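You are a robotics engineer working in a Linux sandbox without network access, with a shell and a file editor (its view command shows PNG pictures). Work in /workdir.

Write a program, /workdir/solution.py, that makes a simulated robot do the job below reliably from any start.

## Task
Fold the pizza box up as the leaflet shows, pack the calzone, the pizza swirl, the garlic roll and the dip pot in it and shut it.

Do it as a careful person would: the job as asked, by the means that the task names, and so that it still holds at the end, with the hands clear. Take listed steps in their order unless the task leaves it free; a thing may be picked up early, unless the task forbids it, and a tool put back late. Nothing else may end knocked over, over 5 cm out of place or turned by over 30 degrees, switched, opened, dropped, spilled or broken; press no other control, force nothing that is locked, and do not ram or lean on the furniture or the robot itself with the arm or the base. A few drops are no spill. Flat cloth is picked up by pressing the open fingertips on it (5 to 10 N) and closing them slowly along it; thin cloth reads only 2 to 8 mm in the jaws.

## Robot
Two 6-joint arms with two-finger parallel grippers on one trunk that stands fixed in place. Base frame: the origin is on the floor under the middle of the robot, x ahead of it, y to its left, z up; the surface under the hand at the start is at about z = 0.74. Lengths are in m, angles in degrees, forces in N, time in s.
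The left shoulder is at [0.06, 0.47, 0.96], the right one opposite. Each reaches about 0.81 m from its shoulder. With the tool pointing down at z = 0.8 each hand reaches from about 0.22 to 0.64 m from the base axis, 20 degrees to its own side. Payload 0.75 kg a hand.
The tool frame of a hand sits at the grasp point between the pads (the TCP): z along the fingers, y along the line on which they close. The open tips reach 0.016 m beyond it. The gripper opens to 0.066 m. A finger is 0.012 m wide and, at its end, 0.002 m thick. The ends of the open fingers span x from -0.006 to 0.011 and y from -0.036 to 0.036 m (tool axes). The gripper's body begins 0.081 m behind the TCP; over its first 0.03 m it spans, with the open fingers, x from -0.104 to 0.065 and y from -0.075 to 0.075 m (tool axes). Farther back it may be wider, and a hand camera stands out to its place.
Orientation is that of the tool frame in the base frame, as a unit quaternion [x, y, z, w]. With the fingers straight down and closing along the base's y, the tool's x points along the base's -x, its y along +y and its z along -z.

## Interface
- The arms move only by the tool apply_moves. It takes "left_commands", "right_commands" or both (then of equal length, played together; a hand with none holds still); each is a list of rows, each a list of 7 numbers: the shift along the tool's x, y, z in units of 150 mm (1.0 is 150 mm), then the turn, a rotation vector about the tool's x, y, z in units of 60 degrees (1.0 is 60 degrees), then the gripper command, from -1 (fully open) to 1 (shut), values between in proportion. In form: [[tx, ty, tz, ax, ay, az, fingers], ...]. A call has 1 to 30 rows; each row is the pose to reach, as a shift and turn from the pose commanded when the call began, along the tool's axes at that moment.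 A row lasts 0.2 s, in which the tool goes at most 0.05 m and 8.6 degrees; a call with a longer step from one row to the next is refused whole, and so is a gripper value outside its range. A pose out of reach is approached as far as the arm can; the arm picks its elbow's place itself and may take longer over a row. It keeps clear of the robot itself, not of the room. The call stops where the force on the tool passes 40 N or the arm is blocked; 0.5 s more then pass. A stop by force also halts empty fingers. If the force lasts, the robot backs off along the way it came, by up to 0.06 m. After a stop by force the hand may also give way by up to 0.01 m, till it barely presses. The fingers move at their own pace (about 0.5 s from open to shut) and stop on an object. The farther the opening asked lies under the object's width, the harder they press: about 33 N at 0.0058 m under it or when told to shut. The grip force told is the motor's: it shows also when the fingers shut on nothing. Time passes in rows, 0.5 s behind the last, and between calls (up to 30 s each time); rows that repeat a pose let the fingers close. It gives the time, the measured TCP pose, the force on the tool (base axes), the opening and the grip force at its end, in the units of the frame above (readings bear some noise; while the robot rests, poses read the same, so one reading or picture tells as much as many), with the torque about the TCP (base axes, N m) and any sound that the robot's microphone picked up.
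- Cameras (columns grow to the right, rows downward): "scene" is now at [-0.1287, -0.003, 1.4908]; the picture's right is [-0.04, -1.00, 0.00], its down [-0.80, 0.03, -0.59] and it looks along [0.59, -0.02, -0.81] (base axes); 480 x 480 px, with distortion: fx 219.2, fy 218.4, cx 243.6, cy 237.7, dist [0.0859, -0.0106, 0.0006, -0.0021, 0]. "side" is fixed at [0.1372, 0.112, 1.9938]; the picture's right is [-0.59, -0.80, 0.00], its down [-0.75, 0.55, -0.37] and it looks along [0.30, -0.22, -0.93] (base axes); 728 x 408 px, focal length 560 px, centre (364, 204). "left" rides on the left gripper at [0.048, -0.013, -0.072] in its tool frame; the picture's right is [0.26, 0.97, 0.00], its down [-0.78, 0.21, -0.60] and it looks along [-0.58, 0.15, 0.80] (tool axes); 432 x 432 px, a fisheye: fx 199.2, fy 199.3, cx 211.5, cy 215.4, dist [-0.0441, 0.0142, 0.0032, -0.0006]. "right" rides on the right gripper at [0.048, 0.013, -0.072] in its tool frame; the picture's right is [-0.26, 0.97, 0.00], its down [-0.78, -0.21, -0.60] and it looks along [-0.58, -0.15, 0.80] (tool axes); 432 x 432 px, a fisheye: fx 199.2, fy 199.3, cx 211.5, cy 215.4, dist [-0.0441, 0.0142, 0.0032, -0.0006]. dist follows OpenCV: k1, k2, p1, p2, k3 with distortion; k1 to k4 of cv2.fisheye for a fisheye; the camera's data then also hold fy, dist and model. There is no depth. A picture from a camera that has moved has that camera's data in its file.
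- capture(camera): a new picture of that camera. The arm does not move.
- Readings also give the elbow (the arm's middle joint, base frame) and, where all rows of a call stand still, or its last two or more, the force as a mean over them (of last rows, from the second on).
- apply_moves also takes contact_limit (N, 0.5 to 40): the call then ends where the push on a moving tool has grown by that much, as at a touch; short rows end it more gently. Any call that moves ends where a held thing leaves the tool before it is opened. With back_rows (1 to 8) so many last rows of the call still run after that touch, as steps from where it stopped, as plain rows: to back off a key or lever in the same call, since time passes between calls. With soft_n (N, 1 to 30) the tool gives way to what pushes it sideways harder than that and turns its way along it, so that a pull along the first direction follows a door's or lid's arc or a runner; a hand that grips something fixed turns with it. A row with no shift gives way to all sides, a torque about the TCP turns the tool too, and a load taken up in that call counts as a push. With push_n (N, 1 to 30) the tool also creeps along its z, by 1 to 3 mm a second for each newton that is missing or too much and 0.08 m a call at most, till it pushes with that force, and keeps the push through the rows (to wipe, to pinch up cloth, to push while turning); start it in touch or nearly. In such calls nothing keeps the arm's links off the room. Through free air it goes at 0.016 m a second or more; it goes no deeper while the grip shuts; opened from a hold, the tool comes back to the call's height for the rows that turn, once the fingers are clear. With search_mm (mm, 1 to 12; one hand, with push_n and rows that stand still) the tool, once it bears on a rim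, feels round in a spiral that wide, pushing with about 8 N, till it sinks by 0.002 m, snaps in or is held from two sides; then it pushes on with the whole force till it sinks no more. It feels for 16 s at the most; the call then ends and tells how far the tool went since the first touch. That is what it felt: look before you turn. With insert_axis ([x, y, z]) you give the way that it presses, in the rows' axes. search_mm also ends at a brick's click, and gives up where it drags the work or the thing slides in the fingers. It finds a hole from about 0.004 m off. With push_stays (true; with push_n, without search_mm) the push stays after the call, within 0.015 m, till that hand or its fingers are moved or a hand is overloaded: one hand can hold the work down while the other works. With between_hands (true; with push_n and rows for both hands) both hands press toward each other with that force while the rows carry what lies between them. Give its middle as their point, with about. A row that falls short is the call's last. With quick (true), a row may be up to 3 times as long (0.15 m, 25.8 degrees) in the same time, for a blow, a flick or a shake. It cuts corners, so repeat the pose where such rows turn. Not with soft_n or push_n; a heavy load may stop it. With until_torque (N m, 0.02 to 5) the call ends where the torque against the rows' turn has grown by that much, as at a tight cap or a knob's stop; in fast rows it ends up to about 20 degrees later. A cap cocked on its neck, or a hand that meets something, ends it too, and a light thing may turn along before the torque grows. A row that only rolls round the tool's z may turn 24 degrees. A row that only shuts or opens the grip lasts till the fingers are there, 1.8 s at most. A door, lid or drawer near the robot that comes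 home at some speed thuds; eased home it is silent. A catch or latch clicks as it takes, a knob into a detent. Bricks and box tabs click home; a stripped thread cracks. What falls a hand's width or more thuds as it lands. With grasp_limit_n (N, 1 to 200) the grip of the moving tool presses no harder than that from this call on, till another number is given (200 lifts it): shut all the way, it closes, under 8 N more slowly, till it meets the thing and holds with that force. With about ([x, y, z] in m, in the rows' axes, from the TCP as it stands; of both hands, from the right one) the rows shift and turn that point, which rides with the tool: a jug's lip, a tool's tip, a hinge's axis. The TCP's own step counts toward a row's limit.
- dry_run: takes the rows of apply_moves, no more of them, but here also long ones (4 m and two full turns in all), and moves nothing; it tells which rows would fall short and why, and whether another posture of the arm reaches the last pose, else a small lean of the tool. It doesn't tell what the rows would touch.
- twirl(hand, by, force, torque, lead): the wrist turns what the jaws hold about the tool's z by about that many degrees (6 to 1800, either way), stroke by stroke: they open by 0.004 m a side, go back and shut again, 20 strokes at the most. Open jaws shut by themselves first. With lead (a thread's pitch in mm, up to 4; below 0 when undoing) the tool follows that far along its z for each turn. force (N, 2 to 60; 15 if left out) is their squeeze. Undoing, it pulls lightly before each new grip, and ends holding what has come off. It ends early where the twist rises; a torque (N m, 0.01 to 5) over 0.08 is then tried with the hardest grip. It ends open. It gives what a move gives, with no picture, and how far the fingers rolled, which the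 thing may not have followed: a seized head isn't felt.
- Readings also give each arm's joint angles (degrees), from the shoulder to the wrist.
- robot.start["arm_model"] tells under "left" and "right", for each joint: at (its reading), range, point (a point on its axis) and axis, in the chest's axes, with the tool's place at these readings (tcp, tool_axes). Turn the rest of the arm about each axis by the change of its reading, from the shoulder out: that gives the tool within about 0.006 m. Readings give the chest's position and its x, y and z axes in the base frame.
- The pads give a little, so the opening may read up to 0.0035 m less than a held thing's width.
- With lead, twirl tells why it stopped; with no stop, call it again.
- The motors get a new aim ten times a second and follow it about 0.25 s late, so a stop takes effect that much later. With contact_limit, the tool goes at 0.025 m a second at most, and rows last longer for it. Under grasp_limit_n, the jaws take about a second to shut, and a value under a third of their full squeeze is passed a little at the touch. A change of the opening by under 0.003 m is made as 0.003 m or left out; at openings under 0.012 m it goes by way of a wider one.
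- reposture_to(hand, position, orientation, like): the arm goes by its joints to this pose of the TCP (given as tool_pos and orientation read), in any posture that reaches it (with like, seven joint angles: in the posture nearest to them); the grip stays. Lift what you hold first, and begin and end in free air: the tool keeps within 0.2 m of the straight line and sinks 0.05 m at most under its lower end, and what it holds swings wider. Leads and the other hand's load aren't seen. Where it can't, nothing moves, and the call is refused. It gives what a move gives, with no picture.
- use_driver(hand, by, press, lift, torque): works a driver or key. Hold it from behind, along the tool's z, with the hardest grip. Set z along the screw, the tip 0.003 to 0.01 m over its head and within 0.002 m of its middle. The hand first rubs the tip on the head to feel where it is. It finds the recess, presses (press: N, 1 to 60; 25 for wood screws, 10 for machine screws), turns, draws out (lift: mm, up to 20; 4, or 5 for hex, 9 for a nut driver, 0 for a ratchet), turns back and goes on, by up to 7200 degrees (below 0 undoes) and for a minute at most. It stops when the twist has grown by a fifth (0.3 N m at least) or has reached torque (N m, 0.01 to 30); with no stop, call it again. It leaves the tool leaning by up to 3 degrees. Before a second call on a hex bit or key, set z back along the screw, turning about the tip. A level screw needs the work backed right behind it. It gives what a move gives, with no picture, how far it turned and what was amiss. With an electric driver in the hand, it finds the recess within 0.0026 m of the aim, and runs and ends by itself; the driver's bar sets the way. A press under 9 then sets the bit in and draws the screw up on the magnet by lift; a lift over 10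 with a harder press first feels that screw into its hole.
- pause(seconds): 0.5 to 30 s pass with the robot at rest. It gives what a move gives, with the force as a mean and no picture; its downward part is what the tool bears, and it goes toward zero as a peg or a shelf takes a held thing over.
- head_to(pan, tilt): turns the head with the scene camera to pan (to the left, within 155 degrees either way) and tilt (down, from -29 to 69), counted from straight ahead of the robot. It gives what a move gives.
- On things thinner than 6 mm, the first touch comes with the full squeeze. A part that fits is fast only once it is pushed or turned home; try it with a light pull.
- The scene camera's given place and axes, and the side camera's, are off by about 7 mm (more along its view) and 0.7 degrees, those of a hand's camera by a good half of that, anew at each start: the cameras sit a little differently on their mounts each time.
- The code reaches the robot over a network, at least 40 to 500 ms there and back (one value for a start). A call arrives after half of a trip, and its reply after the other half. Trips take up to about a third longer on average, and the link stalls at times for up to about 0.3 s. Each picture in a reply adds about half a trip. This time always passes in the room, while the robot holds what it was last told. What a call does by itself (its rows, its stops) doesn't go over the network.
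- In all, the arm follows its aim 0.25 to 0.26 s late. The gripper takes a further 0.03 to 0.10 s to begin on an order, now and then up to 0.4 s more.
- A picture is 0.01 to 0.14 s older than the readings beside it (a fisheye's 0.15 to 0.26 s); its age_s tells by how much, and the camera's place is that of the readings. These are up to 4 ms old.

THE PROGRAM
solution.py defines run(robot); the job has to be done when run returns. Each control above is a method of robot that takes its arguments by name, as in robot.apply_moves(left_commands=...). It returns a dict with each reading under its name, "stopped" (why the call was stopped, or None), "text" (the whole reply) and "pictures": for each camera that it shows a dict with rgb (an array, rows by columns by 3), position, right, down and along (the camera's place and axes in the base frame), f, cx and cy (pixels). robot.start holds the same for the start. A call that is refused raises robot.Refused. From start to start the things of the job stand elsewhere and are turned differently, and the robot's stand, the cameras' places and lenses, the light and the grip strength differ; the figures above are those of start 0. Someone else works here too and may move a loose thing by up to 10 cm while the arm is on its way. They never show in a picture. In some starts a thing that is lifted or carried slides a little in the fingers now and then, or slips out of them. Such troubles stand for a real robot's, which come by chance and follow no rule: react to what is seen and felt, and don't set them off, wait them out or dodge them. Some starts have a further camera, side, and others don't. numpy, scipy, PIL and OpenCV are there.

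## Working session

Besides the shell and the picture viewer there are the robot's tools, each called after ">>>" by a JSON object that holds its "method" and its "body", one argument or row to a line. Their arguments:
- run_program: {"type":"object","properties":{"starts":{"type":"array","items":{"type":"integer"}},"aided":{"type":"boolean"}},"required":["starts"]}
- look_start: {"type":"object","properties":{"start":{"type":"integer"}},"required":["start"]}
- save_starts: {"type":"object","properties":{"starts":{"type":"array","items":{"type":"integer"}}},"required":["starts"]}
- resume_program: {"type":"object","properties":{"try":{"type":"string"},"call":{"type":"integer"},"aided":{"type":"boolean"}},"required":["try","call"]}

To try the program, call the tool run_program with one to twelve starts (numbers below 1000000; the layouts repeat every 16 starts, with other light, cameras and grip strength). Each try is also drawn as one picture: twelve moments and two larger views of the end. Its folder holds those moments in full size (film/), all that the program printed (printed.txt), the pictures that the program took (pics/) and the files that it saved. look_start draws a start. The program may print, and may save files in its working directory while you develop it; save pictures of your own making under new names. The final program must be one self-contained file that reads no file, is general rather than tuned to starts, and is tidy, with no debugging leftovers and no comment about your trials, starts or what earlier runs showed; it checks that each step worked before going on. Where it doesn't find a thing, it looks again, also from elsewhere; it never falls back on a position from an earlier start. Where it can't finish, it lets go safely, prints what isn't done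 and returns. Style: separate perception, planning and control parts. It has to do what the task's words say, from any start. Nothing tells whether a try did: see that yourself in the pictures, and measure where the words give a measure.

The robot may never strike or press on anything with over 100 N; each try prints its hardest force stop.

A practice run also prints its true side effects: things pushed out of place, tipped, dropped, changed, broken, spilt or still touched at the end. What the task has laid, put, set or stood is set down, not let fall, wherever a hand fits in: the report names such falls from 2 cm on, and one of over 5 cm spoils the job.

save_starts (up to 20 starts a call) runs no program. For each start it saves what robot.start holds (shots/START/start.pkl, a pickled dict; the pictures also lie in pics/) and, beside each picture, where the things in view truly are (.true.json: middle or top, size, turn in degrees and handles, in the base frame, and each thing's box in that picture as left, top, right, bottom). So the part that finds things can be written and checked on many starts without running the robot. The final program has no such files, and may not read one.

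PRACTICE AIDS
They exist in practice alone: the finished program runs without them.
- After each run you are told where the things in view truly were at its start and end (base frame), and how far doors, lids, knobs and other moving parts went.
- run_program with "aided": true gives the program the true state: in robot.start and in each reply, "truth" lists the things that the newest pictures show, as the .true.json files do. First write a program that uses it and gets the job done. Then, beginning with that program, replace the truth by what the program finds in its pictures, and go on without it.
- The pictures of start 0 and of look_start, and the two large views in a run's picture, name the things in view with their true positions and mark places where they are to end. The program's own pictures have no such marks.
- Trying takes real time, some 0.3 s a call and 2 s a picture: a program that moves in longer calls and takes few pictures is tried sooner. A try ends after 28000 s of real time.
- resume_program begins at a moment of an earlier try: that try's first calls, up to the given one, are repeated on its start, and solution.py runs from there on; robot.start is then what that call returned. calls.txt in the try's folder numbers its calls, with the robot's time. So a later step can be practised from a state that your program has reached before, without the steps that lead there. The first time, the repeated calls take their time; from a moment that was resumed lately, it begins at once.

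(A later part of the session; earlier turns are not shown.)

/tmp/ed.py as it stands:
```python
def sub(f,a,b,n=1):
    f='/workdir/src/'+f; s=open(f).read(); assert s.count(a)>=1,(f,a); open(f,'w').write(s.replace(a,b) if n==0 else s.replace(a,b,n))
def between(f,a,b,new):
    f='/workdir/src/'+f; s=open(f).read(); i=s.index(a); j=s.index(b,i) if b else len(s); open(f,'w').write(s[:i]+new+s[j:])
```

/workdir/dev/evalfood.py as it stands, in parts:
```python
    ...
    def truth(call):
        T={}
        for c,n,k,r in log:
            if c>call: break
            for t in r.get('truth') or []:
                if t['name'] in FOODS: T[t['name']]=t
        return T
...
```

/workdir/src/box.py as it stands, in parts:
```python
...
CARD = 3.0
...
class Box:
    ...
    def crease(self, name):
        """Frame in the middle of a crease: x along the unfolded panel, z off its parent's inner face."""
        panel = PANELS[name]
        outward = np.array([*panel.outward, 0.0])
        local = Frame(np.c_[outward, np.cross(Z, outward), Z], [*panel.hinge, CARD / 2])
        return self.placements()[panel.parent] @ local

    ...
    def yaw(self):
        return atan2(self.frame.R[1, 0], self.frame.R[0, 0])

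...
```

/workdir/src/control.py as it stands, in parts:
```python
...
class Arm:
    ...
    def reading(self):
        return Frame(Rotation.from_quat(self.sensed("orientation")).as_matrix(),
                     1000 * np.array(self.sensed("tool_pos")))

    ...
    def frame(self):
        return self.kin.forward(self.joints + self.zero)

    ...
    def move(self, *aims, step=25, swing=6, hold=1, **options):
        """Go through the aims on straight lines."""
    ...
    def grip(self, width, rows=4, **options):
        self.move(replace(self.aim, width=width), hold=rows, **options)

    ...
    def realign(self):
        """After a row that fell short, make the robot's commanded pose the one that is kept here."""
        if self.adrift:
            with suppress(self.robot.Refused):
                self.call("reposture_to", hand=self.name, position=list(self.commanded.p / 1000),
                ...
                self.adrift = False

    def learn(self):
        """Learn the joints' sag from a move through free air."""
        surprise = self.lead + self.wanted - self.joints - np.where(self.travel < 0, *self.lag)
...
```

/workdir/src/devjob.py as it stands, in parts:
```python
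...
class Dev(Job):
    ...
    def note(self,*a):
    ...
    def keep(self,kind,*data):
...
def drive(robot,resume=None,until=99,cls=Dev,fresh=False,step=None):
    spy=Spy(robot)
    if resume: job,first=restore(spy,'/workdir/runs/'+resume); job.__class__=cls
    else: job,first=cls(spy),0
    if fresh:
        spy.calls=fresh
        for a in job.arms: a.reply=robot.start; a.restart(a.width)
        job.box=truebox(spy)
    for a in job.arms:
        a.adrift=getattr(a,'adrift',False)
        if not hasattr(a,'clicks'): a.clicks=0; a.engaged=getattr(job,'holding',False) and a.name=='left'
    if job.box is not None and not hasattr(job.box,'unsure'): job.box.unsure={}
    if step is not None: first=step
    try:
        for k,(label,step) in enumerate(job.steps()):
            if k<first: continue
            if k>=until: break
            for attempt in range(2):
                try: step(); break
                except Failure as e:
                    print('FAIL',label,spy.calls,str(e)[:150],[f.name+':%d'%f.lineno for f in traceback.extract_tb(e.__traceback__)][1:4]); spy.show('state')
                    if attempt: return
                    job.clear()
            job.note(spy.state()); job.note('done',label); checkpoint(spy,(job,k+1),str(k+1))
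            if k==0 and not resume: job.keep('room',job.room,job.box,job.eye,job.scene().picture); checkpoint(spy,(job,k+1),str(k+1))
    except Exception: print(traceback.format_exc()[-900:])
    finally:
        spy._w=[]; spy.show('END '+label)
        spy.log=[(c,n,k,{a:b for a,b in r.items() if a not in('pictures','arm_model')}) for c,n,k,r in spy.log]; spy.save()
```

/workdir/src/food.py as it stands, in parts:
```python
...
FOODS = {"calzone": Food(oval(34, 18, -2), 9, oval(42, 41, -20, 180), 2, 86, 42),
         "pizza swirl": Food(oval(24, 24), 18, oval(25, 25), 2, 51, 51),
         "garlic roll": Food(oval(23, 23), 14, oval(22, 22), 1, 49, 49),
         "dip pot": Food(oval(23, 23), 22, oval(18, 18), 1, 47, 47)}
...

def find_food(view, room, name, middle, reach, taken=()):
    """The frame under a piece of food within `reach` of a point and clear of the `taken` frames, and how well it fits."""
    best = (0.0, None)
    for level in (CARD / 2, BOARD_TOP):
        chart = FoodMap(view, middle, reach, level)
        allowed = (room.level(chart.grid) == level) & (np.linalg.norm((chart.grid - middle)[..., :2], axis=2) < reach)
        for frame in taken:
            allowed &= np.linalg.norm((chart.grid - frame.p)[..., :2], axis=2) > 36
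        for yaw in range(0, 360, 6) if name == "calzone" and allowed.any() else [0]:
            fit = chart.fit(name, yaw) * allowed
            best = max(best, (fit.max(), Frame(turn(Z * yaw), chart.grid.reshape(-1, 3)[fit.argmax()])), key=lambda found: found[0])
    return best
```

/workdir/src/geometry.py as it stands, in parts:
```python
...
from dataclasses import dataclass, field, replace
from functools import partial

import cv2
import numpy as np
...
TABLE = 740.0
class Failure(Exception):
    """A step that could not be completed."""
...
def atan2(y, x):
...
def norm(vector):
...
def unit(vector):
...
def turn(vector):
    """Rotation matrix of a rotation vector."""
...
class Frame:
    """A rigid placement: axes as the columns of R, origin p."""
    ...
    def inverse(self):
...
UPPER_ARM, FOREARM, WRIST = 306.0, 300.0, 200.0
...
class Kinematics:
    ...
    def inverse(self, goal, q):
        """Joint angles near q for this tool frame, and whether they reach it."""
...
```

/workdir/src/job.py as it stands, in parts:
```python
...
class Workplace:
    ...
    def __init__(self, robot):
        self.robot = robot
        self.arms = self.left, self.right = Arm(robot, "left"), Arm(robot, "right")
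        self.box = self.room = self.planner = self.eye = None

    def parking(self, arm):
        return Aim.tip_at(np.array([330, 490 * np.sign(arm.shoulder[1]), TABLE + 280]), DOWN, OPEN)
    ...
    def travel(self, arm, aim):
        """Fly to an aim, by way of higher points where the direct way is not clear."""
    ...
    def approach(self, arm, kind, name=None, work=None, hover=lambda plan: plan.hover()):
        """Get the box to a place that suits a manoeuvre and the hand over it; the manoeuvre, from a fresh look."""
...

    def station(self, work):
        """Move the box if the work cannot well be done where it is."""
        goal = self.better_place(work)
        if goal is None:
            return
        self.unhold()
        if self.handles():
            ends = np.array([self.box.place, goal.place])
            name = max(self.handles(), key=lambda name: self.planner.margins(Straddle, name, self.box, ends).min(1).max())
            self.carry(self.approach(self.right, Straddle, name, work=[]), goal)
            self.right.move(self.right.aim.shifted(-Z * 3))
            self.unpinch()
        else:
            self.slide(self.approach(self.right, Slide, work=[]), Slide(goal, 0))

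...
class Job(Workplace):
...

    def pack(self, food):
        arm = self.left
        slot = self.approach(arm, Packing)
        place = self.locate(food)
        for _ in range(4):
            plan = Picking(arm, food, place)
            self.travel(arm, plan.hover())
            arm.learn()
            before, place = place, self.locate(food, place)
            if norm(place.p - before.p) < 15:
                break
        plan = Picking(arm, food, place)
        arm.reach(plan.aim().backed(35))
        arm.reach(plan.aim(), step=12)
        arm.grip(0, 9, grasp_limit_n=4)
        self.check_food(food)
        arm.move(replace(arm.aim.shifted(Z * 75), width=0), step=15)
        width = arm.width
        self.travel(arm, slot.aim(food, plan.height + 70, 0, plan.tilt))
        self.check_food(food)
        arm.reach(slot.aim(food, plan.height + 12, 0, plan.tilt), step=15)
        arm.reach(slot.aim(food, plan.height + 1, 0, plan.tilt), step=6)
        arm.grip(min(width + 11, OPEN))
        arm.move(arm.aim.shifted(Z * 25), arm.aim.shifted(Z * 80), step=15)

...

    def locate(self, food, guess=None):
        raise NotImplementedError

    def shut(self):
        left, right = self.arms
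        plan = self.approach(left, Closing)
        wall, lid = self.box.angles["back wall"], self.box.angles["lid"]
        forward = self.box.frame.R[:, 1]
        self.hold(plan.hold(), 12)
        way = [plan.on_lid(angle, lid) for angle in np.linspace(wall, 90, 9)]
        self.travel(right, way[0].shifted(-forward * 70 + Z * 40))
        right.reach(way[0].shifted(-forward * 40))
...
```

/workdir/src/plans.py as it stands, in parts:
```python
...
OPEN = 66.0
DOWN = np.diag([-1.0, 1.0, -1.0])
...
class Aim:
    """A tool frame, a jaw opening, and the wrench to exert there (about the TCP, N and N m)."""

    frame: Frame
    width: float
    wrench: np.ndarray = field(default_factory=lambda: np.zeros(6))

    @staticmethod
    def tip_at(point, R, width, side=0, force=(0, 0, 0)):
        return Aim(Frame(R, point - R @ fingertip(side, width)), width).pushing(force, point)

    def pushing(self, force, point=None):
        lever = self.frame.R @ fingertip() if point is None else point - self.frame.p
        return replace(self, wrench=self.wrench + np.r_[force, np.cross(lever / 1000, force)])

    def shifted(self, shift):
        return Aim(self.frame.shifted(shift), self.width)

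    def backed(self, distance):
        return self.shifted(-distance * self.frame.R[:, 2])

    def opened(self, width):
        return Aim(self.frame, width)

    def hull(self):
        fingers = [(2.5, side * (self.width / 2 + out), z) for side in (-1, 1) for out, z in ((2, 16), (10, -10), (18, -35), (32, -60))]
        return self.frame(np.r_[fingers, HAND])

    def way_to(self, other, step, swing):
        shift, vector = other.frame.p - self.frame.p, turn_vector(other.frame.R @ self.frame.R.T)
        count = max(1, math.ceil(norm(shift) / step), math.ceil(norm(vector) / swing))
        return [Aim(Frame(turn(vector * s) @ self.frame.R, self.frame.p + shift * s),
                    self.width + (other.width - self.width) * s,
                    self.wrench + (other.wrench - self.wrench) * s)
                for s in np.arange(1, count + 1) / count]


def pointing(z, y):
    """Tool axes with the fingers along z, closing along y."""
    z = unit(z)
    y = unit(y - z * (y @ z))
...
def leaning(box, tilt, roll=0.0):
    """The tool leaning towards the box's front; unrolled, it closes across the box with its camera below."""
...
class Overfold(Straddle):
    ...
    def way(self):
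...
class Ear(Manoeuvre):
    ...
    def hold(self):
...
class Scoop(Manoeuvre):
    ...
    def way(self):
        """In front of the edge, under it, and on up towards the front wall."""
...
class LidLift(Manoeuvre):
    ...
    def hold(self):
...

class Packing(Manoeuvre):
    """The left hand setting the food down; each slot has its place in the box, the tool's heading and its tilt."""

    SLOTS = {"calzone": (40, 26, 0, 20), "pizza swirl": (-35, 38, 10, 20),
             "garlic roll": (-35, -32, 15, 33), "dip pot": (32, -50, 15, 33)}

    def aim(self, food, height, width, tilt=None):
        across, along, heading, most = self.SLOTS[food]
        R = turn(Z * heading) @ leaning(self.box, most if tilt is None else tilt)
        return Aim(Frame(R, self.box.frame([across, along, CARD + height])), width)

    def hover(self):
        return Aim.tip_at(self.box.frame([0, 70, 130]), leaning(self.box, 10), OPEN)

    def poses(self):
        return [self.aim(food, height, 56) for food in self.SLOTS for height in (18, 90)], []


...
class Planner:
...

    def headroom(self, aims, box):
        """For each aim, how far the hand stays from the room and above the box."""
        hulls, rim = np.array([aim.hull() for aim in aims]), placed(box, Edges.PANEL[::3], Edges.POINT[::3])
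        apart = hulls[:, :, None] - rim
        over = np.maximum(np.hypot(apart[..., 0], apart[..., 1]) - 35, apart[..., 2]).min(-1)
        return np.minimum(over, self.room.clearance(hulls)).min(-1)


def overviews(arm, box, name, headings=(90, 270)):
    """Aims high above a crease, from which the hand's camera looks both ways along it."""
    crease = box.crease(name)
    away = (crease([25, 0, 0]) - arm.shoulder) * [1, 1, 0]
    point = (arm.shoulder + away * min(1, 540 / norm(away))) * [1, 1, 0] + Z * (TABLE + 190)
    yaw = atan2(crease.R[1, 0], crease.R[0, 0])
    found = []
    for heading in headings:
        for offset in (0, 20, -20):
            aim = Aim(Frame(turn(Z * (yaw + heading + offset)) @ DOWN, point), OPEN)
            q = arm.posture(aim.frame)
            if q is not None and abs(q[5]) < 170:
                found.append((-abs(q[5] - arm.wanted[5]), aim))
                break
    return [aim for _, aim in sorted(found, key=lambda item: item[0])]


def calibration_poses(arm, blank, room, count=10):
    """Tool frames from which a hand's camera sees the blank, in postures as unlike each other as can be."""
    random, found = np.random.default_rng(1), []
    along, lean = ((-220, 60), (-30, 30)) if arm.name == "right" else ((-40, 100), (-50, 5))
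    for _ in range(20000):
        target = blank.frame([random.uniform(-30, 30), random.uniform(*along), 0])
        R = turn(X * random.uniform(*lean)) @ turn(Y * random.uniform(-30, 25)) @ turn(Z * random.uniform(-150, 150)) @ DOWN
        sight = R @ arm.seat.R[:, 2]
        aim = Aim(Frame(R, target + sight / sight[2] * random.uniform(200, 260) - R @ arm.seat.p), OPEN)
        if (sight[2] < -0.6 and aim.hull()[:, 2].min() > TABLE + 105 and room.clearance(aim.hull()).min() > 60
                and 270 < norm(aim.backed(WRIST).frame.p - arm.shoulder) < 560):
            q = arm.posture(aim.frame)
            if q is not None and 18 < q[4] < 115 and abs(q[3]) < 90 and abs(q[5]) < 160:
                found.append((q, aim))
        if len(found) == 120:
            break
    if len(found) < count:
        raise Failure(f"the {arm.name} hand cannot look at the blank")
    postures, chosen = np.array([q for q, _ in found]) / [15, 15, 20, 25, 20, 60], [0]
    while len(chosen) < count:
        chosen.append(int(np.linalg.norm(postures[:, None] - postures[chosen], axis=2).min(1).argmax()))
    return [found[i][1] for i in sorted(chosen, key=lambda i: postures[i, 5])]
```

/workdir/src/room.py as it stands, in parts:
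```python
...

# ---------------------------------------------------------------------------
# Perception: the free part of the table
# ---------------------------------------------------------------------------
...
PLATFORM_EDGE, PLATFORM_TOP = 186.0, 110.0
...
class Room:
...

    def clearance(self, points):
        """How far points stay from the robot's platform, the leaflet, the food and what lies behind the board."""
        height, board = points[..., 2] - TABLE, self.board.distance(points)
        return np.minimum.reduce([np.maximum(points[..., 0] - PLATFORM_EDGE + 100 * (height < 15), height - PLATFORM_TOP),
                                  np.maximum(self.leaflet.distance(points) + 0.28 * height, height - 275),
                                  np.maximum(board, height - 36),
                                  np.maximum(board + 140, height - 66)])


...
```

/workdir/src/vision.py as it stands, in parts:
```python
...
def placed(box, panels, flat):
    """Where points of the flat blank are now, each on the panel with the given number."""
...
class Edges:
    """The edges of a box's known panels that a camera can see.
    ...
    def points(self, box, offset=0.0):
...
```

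View /tmp/m.png

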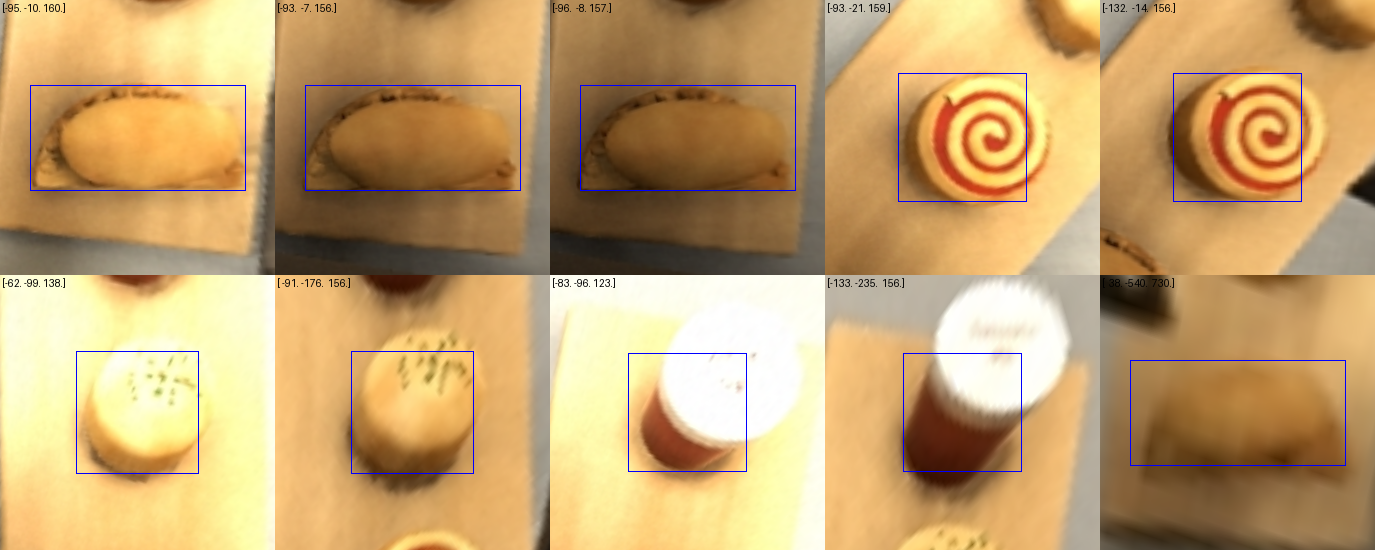

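```bash
cd /workdir; cat > /tmp/e3.py <<'E'
import sys; sys.path.insert(0,'/tmp')
from ed import *
between('plans.py','class Packing(Manoeuvre):','# ---------------------------------------------------------------------------\n# Planning: where on','''def holding(tilt, bank=0.0):
    """The tool's frame from the foot of a piece of food, heading along x, with the fingertips just off the ground."""
    R = turn(X * bank) @ turn(-Y * tilt) @ DOWN
    lowest = min((R @ [x, y, 16])[2] for x in (-6, 11) for y in (-30, 30))
    return Frame(R, -(R @ [2.5, 0, 8]) * [1, 1, 0] + Z * (0.5 - lowest))


class Packing(Manoeuvre):
    """The left hand setting the food down; each slot has its place in the box, the tool's heading and its tilt."""

    SLOTS = {"calzone": (38, 24, 0, 20), "pizza swirl": (-35, 36, 10, 20),
             "garlic roll": (-35, -35, 15, 33), "dip pot": (32, -53, 15, 33)}

    def aim(self, food, hold, height, width):
        across, along, heading, _ = self.SLOTS[food]
        return Aim(self.box.frame @ Frame(turn(Z * (heading - 90)), [across, along, CARD + height]) @ hold, width)

    def hover(self):
        return Aim.tip_at(self.box.frame([0, 70, 130]), leaning(self.box, 10), OPEN)

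    def poses(self):
        return [self.aim(food, holding(slot[3]), height, 56) for food, slot in self.SLOTS.items() for height in (0, 70)], []


@dataclass
class Picking:
    """The left hand round a piece of food, leaning as it will in the box."""

    place: Frame
    hold: Frame

    def aim(self):
        return Aim(self.place @ self.hold, OPEN)

    def hover(self):
        return self.aim().backed(70).shifted(Z * 20)


''')
sub('plans.py','''    def headroom(self, aims, box):
        """For each aim, how far the hand stays from the room and above the box."""
        hulls, rim = np.array([aim.hull() for aim in aims]), placed(box, Edges.PANEL[::3], Edges.POINT[::3])
        apart = hulls[:, :, None] - rim
        over = np.maximum(np.hypot(apart[..., 0], apart[..., 1]) - 35, apart[..., 2]).min(-1)
        return np.minimum(over, self.room.clearance(hulls)).min(-1)
''','''    @staticmethod
    def above(points, things, radius):
        """How far points stay beside or above upright cylinders with these tops."""
        apart = points[..., None, :] - things
        return np.maximum(np.hypot(apart[..., 0], apart[..., 1]) - radius, apart[..., 2]).min(-1)

    def headroom(self, aims, box):
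        """For each aim, how far the hand stays from the room and above the box."""
        hulls, rim = np.array([aim.hull() for aim in aims]), placed(box, Edges.PANEL[::3], Edges.POINT[::3])
        return np.minimum(self.above(hulls, rim, 35), self.room.clearance(hulls)).min(-1)

    def picking(self, food, places, box):
        """The way to take a piece of food that is in reach and clear of the platform, the box and the other pieces."""
        place, shoulder, least = places[food], self.shoulders[0], Packing.SLOTS[food][3]
        heading = atan2(*(place.p - shoulder)[1::-1])
        if food == "calzone":
            heading += (place.yaw - heading + 90) % 180 - 90
        rim = placed(box, Edges.PANEL[::3], Edges.POINT[::3])
        others = np.array([Z * -1e3] + [other.p + Z * 24 for name, other in places.items() if name != food])

        def plan(swing, tilt, bank):
            return Picking(Frame(turn(Z * (heading + swing)), place.p), holding(tilt, bank))

        def worth(option):
            aims = plan(*option).aim(), plan(*option).hover()
            hull, axes = aims[0].hull(), np.array([aim.frame.R for aim in aims])
            reach = self.reach(shoulder, np.array([aim.backed(WRIST).frame.p for aim in aims]), axes[..., 2], axes[..., 1])
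            margins = [reach, self.room.platform(hull) + 5, self.above(hull, others, 25), self.above(hull, rim, 8), [10]]
            return np.concatenate(margins).min() - np.abs(np.subtract(option, [0, least, 0])) @ [0.05, 0.1, 0.25]

        swings = (0, -10, 10) if food == "calzone" else range(-60, 61, 15)
        return plan(*max(product(swings, range(least, 48, 3), (0, -6, -12, -18)), key=worth))
''')
sub('geometry.py','from functools import partial\n','from functools import partial\nfrom itertools import product\n')
sub('geometry.py','''    def shifted(self, shift):
        return Frame(self.R, self.p + shift)
''','''    def shifted(self, shift):
        return Frame(self.R, self.p + shift)

    @property
    def yaw(self):
        return atan2(self.R[1, 0], self.R[0, 0])
''')
sub('box.py','''        return atan2(self.frame.R[1, 0], self.frame.R[0, 0])''','''        return self.frame.yaw''')
sub('plans.py','''    yaw = atan2(crease.R[1, 0], crease.R[0, 0])
''','')
sub('plans.py','(yaw + heading + offset)','(crease.yaw + heading + offset)')
sub('plans.py','''def calibration_poses(''','''def lookout(arm, point):
    """An aim from which the hand's camera looks down on a point, or as near to that as the arm reaches."""
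    away = (point - arm.shoulder) * [1, 1, 0]
    over = (arm.shoulder + unit(away) * np.clip(norm(away) - 10, 260, 545)) * [1, 1, 0] + Z * (TABLE + 155)
    return Aim(Frame(turn(Z * atan2(away[1], away[0])) @ DOWN, over), OPEN)


def calibration_poses(''')
sub('room.py','''    def clearance(self, points):''','''    @staticmethod
    def platform(points):
        """How far points stay from the robot's platform, which overhangs the table."""
        height = points[..., 2] - TABLE
        return np.maximum(points[..., 0] - PLATFORM_EDGE + 100 * (height < 15), height - PLATFORM_TOP)

    def clearance(self, points):''')
sub('room.py','[np.maximum(points[..., 0] - PLATFORM_EDGE + 100 * (height < 15), height - PLATFORM_TOP),','[self.platform(points),')
between('job.py','    def pack(self, food):','    def shut(self):','''    def see_food(self, middle, reach):
        """Update where the food lies from the left hand's camera; the pieces that it shows."""
        seen = find_foods(self.left.view(), self.room, middle, reach)
        self.food |= seen
        return seen

    def seek(self, food):
        """Look for a piece of food from above the board, the box and the way between them."""
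        board, box = self.room.board_frame, self.box.frame
        for point in (board.p, (board.p + box.p) / 2, box([0, 40, 0]), board([-110, 0, 0]), board([110, 0, 0])):
            self.travel(self.left, lookout(self.left, point))
            if food in self.see_food(point, 190):
                return
        raise Failure(f"the {food} is not in sight")

    def in_box(self, food):
        return food in self.food and np.abs(self.box.frame.inverse()(self.food[food].p)[:2]).max() < 80

    def go_over(self, food):
        """Bring the left hand over a piece of food that is seen to stay where it is; None if it lies in the box."""
        for _ in range(6):
            if food not in self.food:
                self.seek(food)
            if self.in_box(food):
                return None
            self.travel(self.left, self.planner.picking(food, self.food, self.box).hover())
            self.left.learn()
            before = self.food.pop(food)
            if food in self.see_food(before.p, 130) and norm(self.food[food].p - before.p) < 15:
                return self.planner.picking(food, self.food, self.box)
        raise Failure(f"the {food} does not stay where it is seen")

    def carry_food(self, food, plan, slot):
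        """Take a piece of food to its slot; whether it was in the fingers all the way."""
        arm = self.left
        arm.reach(plan.aim().backed(35))
        arm.reach(plan.aim(), step=12)
        del self.food[food]
        arm.grip(0, 9, grasp_limit_n=4)
        if arm.width > 25:
            arm.move(plan.aim().shifted(Z * 70).opened(0), step=15)
        if arm.width > 25:
            self.travel(arm, slot.aim(food, plan.hold, 70, 0))
        if arm.width > 25:
            arm.reach(slot.aim(food, plan.hold, 12, 0), step=15)
            arm.reach(slot.aim(food, plan.hold, 1, 0), step=6)
        held = arm.width > 25
        arm.grip(min(arm.width + 11, OPEN) if held else 50)
        arm.move(arm.aim.shifted(Z * 25), arm.aim.shifted(Z * 80), step=15)
        return held

    def pack(self, food):
        for _ in range(5):
            slot = self.approach(self.left, Packing)
            self.see_food(self.box.frame.p, 110)
            plan = self.go_over(food)
            if plan is None:
                return
            self.carry_food(food, plan, slot)
        raise Failure(f"the {food} does not get into the box")

''')
sub('job.py','self.box = self.room = self.planner = self.eye = None\n','self.box = self.room = self.planner = self.eye = None\n        self.food = {}\n')
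between('food.py','def find_food(',None,'''def find_foods(view, room, middle, reach):
    return {}
''')
between('devjob.py','    def locate(','    def station(','''    def see_food(self,middle,reach):
        view=self.left.view()
        if 'side' in self.robot.start['pictures'] and not self.food: self.robot.capture(camera='side')
        T={n:self.robot.truth[n] for n in FOODS if n in self.robot.truth}
        P={n:Frame(turn(Z*t['yaw']),[1000*t['centre'][0],1000*t['centre'][1],1000*t['foot_top_z'][0]]) for n,t in T.items()}
        self.keep('foods',view.picture,view.frame,middle,reach,self.room,self.box,P,T)
        seen={n:p for n,p in P.items() if norm((p.p-middle)[:2])<reach}; self.food|=seen
        self.note('foods',*['%s %s'%(n[:3],p.p.round()) for n,p in seen.items()]); return seen
    def carry_food(self,food,plan,slot):
        r=super().carry_food(food,plan,slot)
        if not r: print('LOST',food,self.robot.calls)
        return r
''')
sub('devjob.py',"    for a in job.arms:\n        a.adrift","    job.food=getattr(job,'food',{})\n    for a in job.arms:\n        a.adrift")
E
python /tmp/e3.py
cat > src/exp.py <<'E'
from devjob import *
class Exp(Dev):
    def realign_test(self):
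        a=self.left; before=a.reading; a.adrift=True; a.realign(); self.note('realign',a.adrift,a.reading.p-before.p,a.reading.p-a.commanded.p)
        a.move(a.aim.shifted(Z*20),a.aim); self.note('after',a.reading.p-a.commanded.p,before.p-a.commanded.p)
    def steps(self):
        yield 'survey',self.prepare
        yield 'realign',self.realign_test
        for f in FOODS: yield f,partial(self.pack,f)
E
cat > solution.py <<'E'
import sys; sys.path.insert(0,'/workdir/src')
from exp import *
def run(robot): drive(robot,cls=Exp)
E
python - <<'E'
import re
s=open('/tmp/mock.py').read()
s=re.sub(r"    def locate\(.*\n","""    def see_food(s,middle,reach):
        P={f:(s.box.frame if f in s.done else s.room.board_frame@Frame(turn(Z*(-84)),[-120+80*k,0,0])) for k,f in enumerate(FOODS)}
        seen={f:p for f,p in P.items() if norm((p.p-middle)[:2])<reach}; s.food|=seen; return seen
    def carry_food(s,food,plan,slot):
        s.robot.full=True; super().carry_food(food,plan,slot); s.robot.full=False; s.done.add(food); s.moves+='(%.0f %s) '%(plan.place.yaw,np.degrees(np.arcsin(plan.hold.R[:2,2])).round())
""",s).replace("j.looks=0;","j.looks=0; j.done=set();").replace("max(w,3 if h=='right' else 0)","max(w,3 if h=='right' else 45*getattr(s,'full',0))")
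open('/tmp/mock.py','w').write(s)
E
python /tmp/mock.py 0 13 14 15
```

```text
0 calls 807 sim 1806 looks 94 moves Le Ea Ea Le Li Pa (-84 [20.  0.]) (-40 [20.  0.]) (-36 [33.  0.]) (-32 [45.  0.]) Cl  cpu 13
13 calls 840 sim 1849 looks 96 moves Le Ea Ea Ha Le Le Li Pa (-83 [ 20. -11.]) (-49 [20.  0.]) (-57 [33.  0.]) (-51 [33.  0.]) Cl  cpu 14
14 calls 829 sim 1813 looks 95 moves Ea Ea Ha Se Le Le Li Pa (-84 [20.  0.]) (-31 [20.  0.]) (-27 [33.  0.]) (-23 [33.  0.])  cpu 11
15 calls 856 sim 1873 looks 97 moves Le Ea Ea Ha Ha Le Le Li Pa (-98 [20.  0.]) (-55 [20.  0.]) (-63 [33.  0.]) (-43 [33.  0.]) Cl  cpu 15
```

>>> {"method": "run_program", "body": {
  "starts": [32,33,34,37,38,40,42,45,46,47],
  "aided": true
}}

```text
start 32: the program ran to its end; ended at 460 s after 211 calls; force stops 0; side effects: none; picture: runs/065_start32/film.png
truly, at the start (base frame, m): pizza box middle [0.423, -0.202, 0.741], turned -170.0 degrees; calzone middle [0.406, 0.088, 0.762], turned -84.0 degrees; pizza box inside top [0.424, -0.204, 0.743], turned -170.0 degrees; pizza swirl middle [0.486, 0.088, 0.76], turned -50.0 degrees; garlic roll middle [0.566, 0.088, 0.762], turned -90.0 degrees; dip pot middle [0.644, 0.089, 0.762], turned -80.0 degrees; pizza box right side middle [0.309, -0.221, 0.741], turned to 0.0 degrees (shut 90.0, open 0.0); pizza box front wall middle [0.403, -0.083, 0.741], turned to -0.0 degrees (shut 90.0, open 0.0); pizza box inner wall middle [0.394, -0.03, 0.741], turned to 0.0 degrees (shut 90.0, open 0.0); pizza box right front ear middle [0.289, -0.101, 0.741], turned to -0.0 degrees (shut 90.0, open 0.0); pizza box wall top middle [0.399, -0.056, 0.741], turned to -0.0 degrees (shut 90.0, open 0.0); pizza box back wall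 middle [0.444, -0.321, 0.741], turned to -0.0 degrees (shut 90.0, open 0.0); pizza box right back ear middle [0.33, -0.34, 0.741], turned to 0.0 degrees (shut 90.0, open 0.0); pizza box left side middle [0.538, -0.183, 0.741], turned to 0.0 degrees (shut 90.0, open 0.0); cooling board middle [0.526, 0.088, 0.745], turned -90.0 degrees; pizza box left front ear middle [0.517, -0.062, 0.741], turned to -0.0 degrees (shut 90.0, open 0.0)
truly, at the end (base frame, m): pizza box middle [0.383, -0.123, 0.741], turned -174.0 degrees; calzone middle [0.41, 0.146, 0.762], turned -93.0 degrees; pizza box inside top [0.383, -0.125, 0.743], turned -174.0 degrees; pizza swirl middle [0.489, 0.132, 0.76], turned -59.0 degrees; garlic roll middle [0.568, 0.119, 0.762], turned -100.0 degrees; dip pot middle [0.645, 0.106, 0.762], turned -90.0 degrees; pizza box front wall middle [0.37, -0.003, 0.742], turned to 0.1 degrees (shut 90.0, open 0.0); pizza box wall top middle [0.367, 0.024, 0.742], turned to 0.4 degrees (shut 90.0, open 0.0); pizza box inner wall middle [0.364, 0.051, 0.742], turned to 0.4 degrees (shut 90.0, open 0.0); pizza box right front ear middle [0.255, -0.015, 0.742], turned to -0.0 degrees (shut 90.0, open 0.0); pizza box left front ear middle [0.484, 0.011, 0.742], turned to 0.2 degrees (shut 90.0, open 0.0); pizza box right side middle [0.268, -0.136, 0.742], turned to 0.4 degrees (shut 90.0, open 0.0); pizza box left side middle [0.498, -0.11, 0.742], turned to 0.3 degrees (shut 90.0, open 0.0); pizza box back wall middle [0.397, -0.243, 0.741], turned to 0.0 degrees (shut 90.0, open 0.0); pizza box right back ear middle [0.282, -0.256, 0.742], turned to 0.2 degrees (shut 90.0, open 0.0); cooling board middle [0.529, 0.127, 0.745], turned -100.0 degrees
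truly, parts that move: pizza box right side turns from 90 (shut) to 0 (open) degrees: 0 at the start, 0 to 0.4 on the way, 0.4 at the end; pizza box front wall turns from 90 (shut) to 0 (open) degrees: -0 at the start, -0 to 0.6 on the way, 0.1 at the end; pizza box inner wall turns from 90 (shut) to 0 (open) degrees: 0 at the start, 0 to 0.6 on the way, 0.4 at the end; pizza box right front ear turns from 90 (shut) to 0 (open) degrees: -0 at the start, -0 to -0 on the way, -0 at the end; pizza box wall top turns from 90 (shut) to 0 (open) degrees: -0 at the start, -0 to 0.6 on the way, 0.4 at the end; pizza box back wall turns from 90 (shut) to 0 (open) degrees: -0 at the start, -0 to 0.1 on the way, 0 at the end; pizza box right back ear turns from 90 (shut) to 0 (open) degrees: 0 at the start, 0 to 0.3 on the way, 0.2 at the end; pizza box left side turns from 90 (shut) to 0 (open) degrees: 0 at the start, 0 to 0.3 on the way, 0.3 at the end
FAIL calzone 140 the box does not stay where it is needed ['pack:532', 'approach:151']
140 t296 state  |  box 384 -126 741 yaw 7 tilt 0
FAIL calzone 211 the box does not stay where it is needed ['pack:532', 'approach:151']
211 t459 state  |  box 383 -123 741 yaw 6 tilt 0
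211 t459 END calzone  |  box 383 -123 741 yaw 6 tilt 0
wall 282

start 33: the program ran to its end; ended at 517 s after 296 calls; force stops 0; side effects: dip pot is still touched; dip pot was dropped, not set down; dip pot was let fall 6 cm into its place; picture: runs/065_start33/film.png
truly, at the start (base frame, m): pizza box middle [0.437, -0.193, 0.741], turned 173.0 degrees; calzone middle [0.313, 0.108, 0.762], turned -78.0 degrees; pizza box inside top [0.437, -0.194, 0.743], turned 173.0 degrees; pizza swirl middle [0.392, 0.116, 0.76], turned -44.0 degrees; garlic roll middle [0.472, 0.125, 0.762], turned -84.0 degrees; dip pot middle [0.549, 0.134, 0.762], turned -74.0 degrees; folded class t-shirt middle [0.426, 0.323, 0.791], turned -90.0 degrees; folded class t-shirt middle [0.428, 0.33, 0.771], turned -89.0 degrees; cooling board middle [0.432, 0.121, 0.745], turned -84.0 degrees; folded class t-shirt middle [0.416, 0.324, 0.75], turned -91.0 degrees; pizza box right front ear middle [0.338, -0.057, 0.741], turned to -0.0 degrees (shut 90.0, open 0.0); pizza box right side middle [0.322, -0.179, 0.741], turned to 0.0 degrees (shut 90.0, open 0.0); pizza box inner wall middle [0.459, -0.019, 0.741], turned to 0.0 degrees (shut 90.0, open 0.0); pizza box wall top middle [0.455, -0.046, 0.741], turned to -0.0 degrees (shut 90.0, open 0.0); pizza box front wall middle [0.452, -0.073, 0.741], turned to -0.0 degrees (shut 90.0, open 0.0); pizza box right back ear middle [0.308, -0.298, 0.741], turned to 0.0 degrees (shut 90.0, open 0.0)
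truly, at the end (base frame, m): pizza box middle [0.313, -0.137, 0.741], turned 180.0 degrees; calzone middle [0.353, -0.115, 0.755], turned -90.0 degrees; pizza box inside top [0.313, -0.139, 0.743], turned 180.0 degrees; pizza swirl middle [0.28, -0.102, 0.753], turned -81.0 degrees; garlic roll middle [0.28, -0.172, 0.755], turned -107.0 degrees; dip pot middle [0.551, 0.141, 0.829], turned -77.0 degrees; cooling board middle [0.43, 0.13, 0.745], turned -87.0 degrees; pizza box left front ear middle [0.429, -0.015, 0.742], turned to -0.0 degrees (shut 90.0, open 0.0); folded class t-shirt middle [0.426, 0.323, 0.791], turned -90.0 degrees; folded class t-shirt middle [0.428, 0.33, 0.771], turned -89.0 degrees; folded class t-shirt middle [0.416, 0.324, 0.75], turned -91.0 degrees; pizza box inner wall middle [0.314, 0.038, 0.742], turned to 0.2 degrees (shut 90.0, open 0.0); pizza box wall top middle [0.314, 0.011, 0.742], turned to 0.2 degrees (shut 90.0, open 0.0); pizza box lid flap middle [0.312, -0.485, 0.741], turned to 0.0 degrees (shut 90.0, open 0.0); pizza box front wall middle [0.313, -0.017, 0.742], turned to 0.0 degrees (shut 90.0, open 0.0); pizza box lid middle [0.312, -0.374, 0.742], turned to -0.0 degrees (shut 90.0, open 0.0)
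truly, parts that move: pizza box right front ear turns from 90 (shut) to 0 (open) degrees: -0 at the start, -0 to 0.1 on the way, 0.1 at the end; pizza box right side turns from 90 (shut) to 0 (open) degrees: 0 at the start, 0 to 0.2 on the way, 0.2 at the end; pizza box inner wall turns from 90 (shut) to 0 (open) degrees: 0 at the start, 0 to 0.2 on the way, 0.2 at the end; pizza box wall top turns from 90 (shut) to 0 (open) degrees: -0 at the start, -0 to 0.2 on the way, 0.2 at the end; pizza box front wall turns from 90 (shut) to 0 (open) degrees: -0 at the start, -0 to 0.1 on the way, 0 at the end; pizza box right back ear turns from 90 (shut) to 0 (open) degrees: 0 at the start, 0 to 0.2 on the way, 0.2 at the end; pizza box right lid wing turns from 90 (shut) to 0 (open) degrees: 0 at the start, 0 to 0.1 on the way, 0.1 at the end; pizza box lid flap turns from 90 (shut) to 0 (open) degrees: 0 at the start, 0 to 0 on the way, 0 at the end
FAIL calzone 140 the box does not stay where it is needed ['pack:532', 'approach:151']
140 t279 state  |  box 314 -139 741 yaw 0 tilt 0
FAIL dip pot 276 the left arm has no clear way to [ 344. -188.  833.] ['pack:537', 'carry_food:26', 'carry_food:521']
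276 t485 state  |  box 313 -137 741 yaw 0 tilt 0
FAIL dip pot 296 the left arm has no clear way to [ 344. -188.  833.] ['pack:537', 'carry_food:26', 'carry_food:521']
296 t517 state  |  box 313 -137 741 yaw 0 tilt 0
296 t517 END dip pot  |  box 313 -137 741 yaw 0 tilt 0
wall 316

start 34: the program ran to its end; ended at 403 s after 212 calls; force stops 0; side effects: none; picture: runs/065_start34/film.png
truly, at the start (base frame, m): pizza box middle [0.405, -0.221, 0.741], turned -179.0 degrees; calzone middle [0.265, 0.125, 0.762], turned -87.0 degrees; pizza box inside top [0.405, -0.222, 0.743], turned -179.0 degrees; pizza swirl middle [0.345, 0.121, 0.76], turned -53.0 degrees; garlic roll middle [0.425, 0.118, 0.762], turned -93.0 degrees; dip pot middle [0.503, 0.114, 0.762], turned -83.0 degrees; folded class t-shirt middle [0.426, 0.323, 0.791], turned -90.0 degrees; pizza box right side middle [0.29, -0.224, 0.741], turned to 0.0 degrees (shut 90.0, open 0.0); pizza box front wall middle [0.402, -0.1, 0.741], turned to -0.0 degrees (shut 90.0, open 0.0); cooling board middle [0.385, 0.119, 0.745], turned -93.0 degrees; folded class t-shirt middle [0.428, 0.33, 0.771], turned -89.0 degrees; pizza box wall top middle [0.402, -0.073, 0.741], turned to -0.0 degrees (shut 90.0, open 0.0); pizza box right front ear middle [0.287, -0.101, 0.741], turned to -0.0 degrees (shut 90.0, open 0.0); folded class t-shirt middle [0.416, 0.324, 0.75], turned -91.0 degrees; pizza box inner wall middle [0.401, -0.046, 0.741], turned to 0.0 degrees (shut 90.0, open 0.0); pizza box left side middle [0.521, -0.218, 0.741], turned to 0.0 degrees (shut 90.0, open 0.0)
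truly, at the end (base frame, m): pizza box middle [0.306, -0.134, 0.741], turned -178.0 degrees; calzone middle [0.265, 0.132, 0.762], turned -87.0 degrees; pizza box inside top [0.306, -0.136, 0.743], turned -178.0 degrees; pizza swirl middle [0.345, 0.127, 0.76], turned -53.0 degrees; garlic roll middle [0.425, 0.123, 0.762], turned -94.0 degrees; dip pot middle [0.503, 0.118, 0.762], turned -84.0 degrees; pizza box front wall middle [0.301, -0.013, 0.742], turned to 0.1 degrees (shut 90.0, open 0.0); pizza box wall top middle [0.3, 0.014, 0.742], turned to 0.2 degrees (shut 90.0, open 0.0); pizza box inner wall middle [0.299, 0.041, 0.742], turned to 0.2 degrees (shut 90.0, open 0.0); pizza box right front ear middle [0.186, -0.016, 0.742], turned to 0.0 degrees (shut 90.0, open 0.0); pizza box left front ear middle [0.417, -0.007, 0.742], turned to 0.0 degrees (shut 90.0, open 0.0); pizza box right side middle [0.191, -0.139, 0.742], turned to 0.2 degrees (shut 90.0, open 0.0); pizza box left side middle [0.422, -0.129, 0.742], turned to 0.1 degrees (shut 90.0, open 0.0); pizza box back wall middle [0.311, -0.255, 0.742], turned to 0.1 degrees (shut 90.0, open 0.0); cooling board middle [0.385, 0.125, 0.745], turned -93.0 degrees; pizza box right back ear middle [0.196, -0.259, 0.742], turned to 0.2 degrees (shut 90.0, open 0.0)
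truly, parts that move: pizza box right side turns from 90 (shut) to 0 (open) degrees: 0 at the start, 0 to 0.2 on the way, 0.2 at the end; pizza box front wall turns from 90 (shut) to 0 (open) degrees: -0 at the start, -0 to 0.2 on the way, 0.1 at the end; pizza box wall top turns from 90 (shut) to 0 (open) degrees: -0 at the start, -0 to 0.2 on the way, 0.2 at the end; pizza box right front ear turns from 90 (shut) to 0 (open) degrees: -0 at the start, -0 to -0 on the way, 0 at the end; pizza box inner wall turns from 90 (shut) to 0 (open) degrees: 0 at the start, 0 to 0.2 on the way, 0.2 at the end; pizza box left side turns from 90 (shut) to 0 (open) degrees: 0 at the start, 0 to 0.1 on the way, 0.1 at the end; pizza box back wall turns from 90 (shut) to 0 (open) degrees: -0 at the start, -0 to 0.1 on the way, 0.1 at the end; pizza box left front ear turns from 90 (shut) to 0 (open) degrees: -0 at the start, -0 to -0 on the way, 0 at the end
FAIL calzone 140 the box does not stay where it is needed ['pack:532', 'approach:151']
140 t259 state  |  box 306 -136 741 yaw 2 tilt 0
FAIL calzone 212 the box does not stay where it is needed ['pack:532', 'approach:151']
212 t403 state  |  box 306 -134 741 yaw 2 tilt 0
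212 t403 END calzone  |  box 306 -134 741 yaw 2 tilt 0
wall 251

start 37: the program ran to its end; ended at 325 s after 174 calls; force stops 0; side effects: calzone is still touched; picture: runs/065_start37/film.png
truly, at the start (base frame, m): pizza box middle [0.423, -0.162, 0.741], turned 179.0 degrees; calzone middle [0.254, 0.104, 0.762], turned -80.0 degrees; pizza box inside top [0.423, -0.163, 0.743], turned 179.0 degrees; pizza swirl middle [0.334, 0.11, 0.76], turned -46.0 degrees; garlic roll middle [0.414, 0.116, 0.762], turned -86.0 degrees; dip pot middle [0.492, 0.122, 0.762], turned -76.0 degrees; folded class t-shirt middle [0.426, 0.323, 0.791], turned -90.0 degrees; folded class t-shirt middle [0.428, 0.33, 0.771], turned -89.0 degrees; folded class t-shirt middle [0.416, 0.324, 0.75], turned -91.0 degrees; pizza box right side middle [0.307, -0.16, 0.741], turned to 0.0 degrees (shut 90.0, open 0.0); pizza box right front ear middle [0.309, -0.038, 0.741], turned to -0.0 degrees (shut 90.0, open 0.0); pizza box front wall middle [0.424, -0.041, 0.741], turned to -0.0 degrees (shut 90.0, open 0.0); cooling board middle [0.374, 0.113, 0.745], turned -86.0 degrees; pizza box wall top middle [0.425, -0.014, 0.741], turned to -0.0 degrees (shut 90.0, open 0.0); pizza box inner wall middle [0.425, 0.013, 0.741], turned to 0.0 degrees (shut 90.0, open 0.0); pizza box right back ear middle [0.306, -0.281, 0.741], turned to 0.0 degrees (shut 90.0, open 0.0)
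truly, at the end (base frame, m): pizza box middle [0.303, -0.135, 0.741], turned -178.0 degrees; calzone middle [0.333, -0.11, 0.825], turned -88.0 degrees; pizza box inside top [0.303, -0.137, 0.743], turned -178.0 degrees; pizza swirl middle [0.332, 0.124, 0.76], turned -49.0 degrees; garlic roll middle [0.411, 0.126, 0.762], turned -89.0 degrees; dip pot middle [0.489, 0.127, 0.762], turned -80.0 degrees; pizza box left side middle [0.419, -0.131, 0.742], turned to 0.1 degrees (shut 90.0, open 0.0); pizza box front wall middle [0.299, -0.014, 0.742], turned to 0.1 degrees (shut 90.0, open 0.0); pizza box left front ear middle [0.414, -0.008, 0.742], turned to 0.0 degrees (shut 90.0, open 0.0); pizza box wall top middle [0.298, 0.013, 0.742], turned to 0.3 degrees (shut 90.0, open 0.0); pizza box back wall middle [0.308, -0.256, 0.741], turned to -0.0 degrees (shut 90.0, open 0.0); pizza box right side middle [0.188, -0.139, 0.742], turned to 0.1 degrees (shut 90.0, open 0.0); pizza box inner wall middle [0.297, 0.04, 0.742], turned to 0.2 degrees (shut 90.0, open 0.0); pizza box left back ear middle [0.423, -0.251, 0.742], turned to 0.2 degrees (shut 90.0, open 0.0); pizza box right front ear middle [0.183, -0.017, 0.742], turned to 0.1 degrees (shut 90.0, open 0.0); pizza box right back ear middle [0.192, -0.259, 0.742], turned to 0.1 degrees (shut 90.0, open 0.0)
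truly, parts that move: pizza box right side turns from 90 (shut) to 0 (open) degrees: 0 at the start, 0 to 0.1 on the way, 0.1 at the end; pizza box right front ear turns from 90 (shut) to 0 (open) degrees: -0 at the start, -0 to 0.1 on the way, 0.1 at the end; pizza box front wall turns from 90 (shut) to 0 (open) degrees: -0 at the start, -0 to 0.3 on the way, 0.1 at the end; pizza box wall top turns from 90 (shut) to 0 (open) degrees: -0 at the start, -0 to 0.3 on the way, 0.3 at the end; pizza box inner wall turns from 90 (shut) to 0 (open) degrees: 0 at the start, 0 to 0.2 on the way, 0.2 at the end; pizza box right back ear turns from 90 (shut) to 0 (open) degrees: 0 at the start, 0 to 0.1 on the way, 0.1 at the end; pizza box back wall turns from 90 (shut) to 0 (open) degrees: -0 at the start, -0 to -0 on the way, -0 at the end; pizza box lid flap turns from 90 (shut) to 0 (open) degrees: 0 at the start, 0 to 0 on the way, 0 at the end
FAIL calzone 140 the box does not stay where it is needed ['pack:532', 'approach:151']
140 t267 state  |  box 334 -133 741 yaw 1 tilt 0
FAIL calzone 174 the left arm cannot reach [ 342. -109.  780.] ['pack:537', 'carry_food:26', 'carry_food:523']
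174 t325 state  |  box 303 -135 741 yaw 2 tilt 0
174 t325 END calzone  |  box 303 -135 741 yaw 2 tilt 0
wall 215

start 38: the program ran to its end; ended at 384 s after 249 calls; force stops 0; side effects: none; picture: runs/065_start38/film.png
truly, at the start (base frame, m): pizza box middle [0.443, -0.167, 0.741], turned 169.0 degrees; calzone middle [0.344, 0.174, 0.762], turned -82.0 degrees; pizza box inside top [0.442, -0.169, 0.743], turned 169.0 degrees; pizza swirl middle [0.424, 0.176, 0.76], turned -48.0 degrees; garlic roll middle [0.504, 0.179, 0.762], turned -88.0 degrees; dip pot middle [0.582, 0.182, 0.762], turned -78.0 degrees; pizza box right side middle [0.329, -0.144, 0.741], turned to 0.0 degrees (shut 90.0, open 0.0); pizza box right front ear middle [0.353, -0.024, 0.741], turned to -0.0 degrees (shut 90.0, open 0.0); pizza box front wall middle [0.466, -0.049, 0.741], turned to -0.0 degrees (shut 90.0, open 0.0); pizza box wall top middle [0.472, -0.022, 0.741], turned to -0.0 degrees (shut 90.0, open 0.0); pizza box right back ear middle [0.306, -0.262, 0.741], turned to 0.0 degrees (shut 90.0, open 0.0); pizza box inner wall middle [0.477, 0.005, 0.741], turned to 0.0 degrees (shut 90.0, open 0.0); pizza box back wall middle [0.419, -0.285, 0.741], turned to -0.0 degrees (shut 90.0, open 0.0); pizza box left side middle [0.556, -0.19, 0.741], turned to 0.0 degrees (shut 90.0, open 0.0); pizza box left front ear middle [0.58, -0.07, 0.741], turned to -0.0 degrees (shut 90.0, open 0.0); cooling board middle [0.464, 0.178, 0.745], turned -88.0 degrees
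truly, at the end (base frame, m): pizza box middle [0.358, -0.091, 0.741], turned 172.0 degrees; calzone middle [0.403, -0.071, 0.755], turned -99.0 degrees; pizza box inside top [0.358, -0.093, 0.743], turned 172.0 degrees; pizza swirl middle [0.332, -0.043, 0.753], turned -97.0 degrees; garlic roll middle [0.321, -0.116, 0.755], turned -122.0 degrees; dip pot middle [0.383, -0.139, 0.755], turned -132.0 degrees; pizza box front wall middle [0.375, 0.028, 0.742], turned to 0.1 degrees (shut 90.0, open 0.0); pizza box wall top middle [0.379, 0.056, 0.742], turned to 0.1 degrees (shut 90.0, open 0.0); pizza box inner wall middle [0.383, 0.082, 0.742], turned to 0.0 degrees (shut 90.0, open 0.0); pizza box right front ear middle [0.261, 0.046, 0.742], turned to -0.0 degrees (shut 90.0, open 0.0); pizza box left front ear middle [0.49, 0.014, 0.742], turned to 0.1 degrees (shut 90.0, open 0.0); pizza box right side middle [0.244, -0.075, 0.742], turned to 0.8 degrees (shut 90.0, open 0.0); pizza box left side middle [0.473, -0.107, 0.742], turned to 0.3 degrees (shut 90.0, open 0.0); pizza box back wall middle [0.342, -0.211, 0.742], turned to 0.0 degrees (shut 90.0, open 0.0); pizza box right back ear middle [0.227, -0.194, 0.742], turned to 0.6 degrees (shut 90.0, open 0.0); pizza box left back ear middle [0.456, -0.226, 0.742], turned to 0.3 degrees (shut 90.0, open 0.0)
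truly, parts that move: pizza box right side turns from 90 (shut) to 0 (open) degrees: 0 at the start, 0 to 0.8 on the way, 0.8 at the end; pizza box right front ear turns from 90 (shut) to 0 (open) degrees: -0 at the start, -0 to -0 on the way, -0 at the end; pizza box front wall turns from 90 (shut) to 0 (open) degrees: -0 at the start, -0 to 0.3 on the way, 0.1 at the end; pizza box wall top turns from 90 (shut) to 0 (open) degrees: -0 at the start, -0 to 0.1 on the way, 0.1 at the end; pizza box right back ear turns from 90 (shut) to 0 (open) degrees: 0 at the start, 0 to 0.6 on the way, 0.6 at the end; pizza box inner wall turns from 90 (shut) to 0 (open) degrees: 0 at the start, 0 to 0 on the way, 0 at the end; pizza box back wall turns from 90 (shut) to 0 (open) degrees: -0 at the start, -0 to 0.1 on the way, 0 at the end; pizza box left side turns from 90 (shut) to 0 (open) degrees: 0 at the start, 0 to 0.3 on the way, 0.3 at the end
FAIL dip pot 241 the left arm cannot reach [ 382. -146.  764.] ['pack:537', 'carry_food:26', 'carry_food:524']
241 t371 state  |  box 358 -91 741 yaw -8 tilt 0
249 t384 END dip pot  |  box 358 -91 741 yaw -8 tilt 0
wall 260

start 40: the program ran to its end; ended at 403 s after 210 calls; force stops 0; side effects: none; picture: runs/065_start40/film.png
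truly, at the start (base frame, m): pizza box middle [0.319, -0.23, 0.741], turned 171.0 degrees; calzone middle [0.284, 0.087, 0.762], turned -88.0 degrees; pizza box inside top [0.319, -0.232, 0.743], turned 171.0 degrees; pizza swirl middle [0.364, 0.082, 0.76], turned -54.0 degrees; garlic roll middle [0.444, 0.077, 0.762], turned -94.0 degrees; dip pot middle [0.522, 0.073, 0.762], turned -84.0 degrees; cooling board middle [0.404, 0.08, 0.745], turned -94.0 degrees; pizza box inner wall middle [0.347, -0.058, 0.741], turned to 0.0 degrees (shut 90.0, open 0.0); pizza box wall top middle [0.343, -0.084, 0.741], turned to -0.0 degrees (shut 90.0, open 0.0); folded class t-shirt middle [0.376, 0.273, 0.791], turned -90.0 degrees; pizza box front wall middle [0.339, -0.111, 0.741], turned to -0.0 degrees (shut 90.0, open 0.0); folded class t-shirt middle [0.378, 0.28, 0.771], turned -89.0 degrees; folded class t-shirt middle [0.366, 0.274, 0.75], turned -91.0 degrees; pizza box right front ear middle [0.225, -0.091, 0.741], turned to -0.0 degrees (shut 90.0, open 0.0); pizza box left front ear middle [0.453, -0.128, 0.741], turned to -0.0 degrees (shut 90.0, open 0.0); pizza box left side middle [0.433, -0.249, 0.741], turned to 0.0 degrees (shut 90.0, open 0.0)
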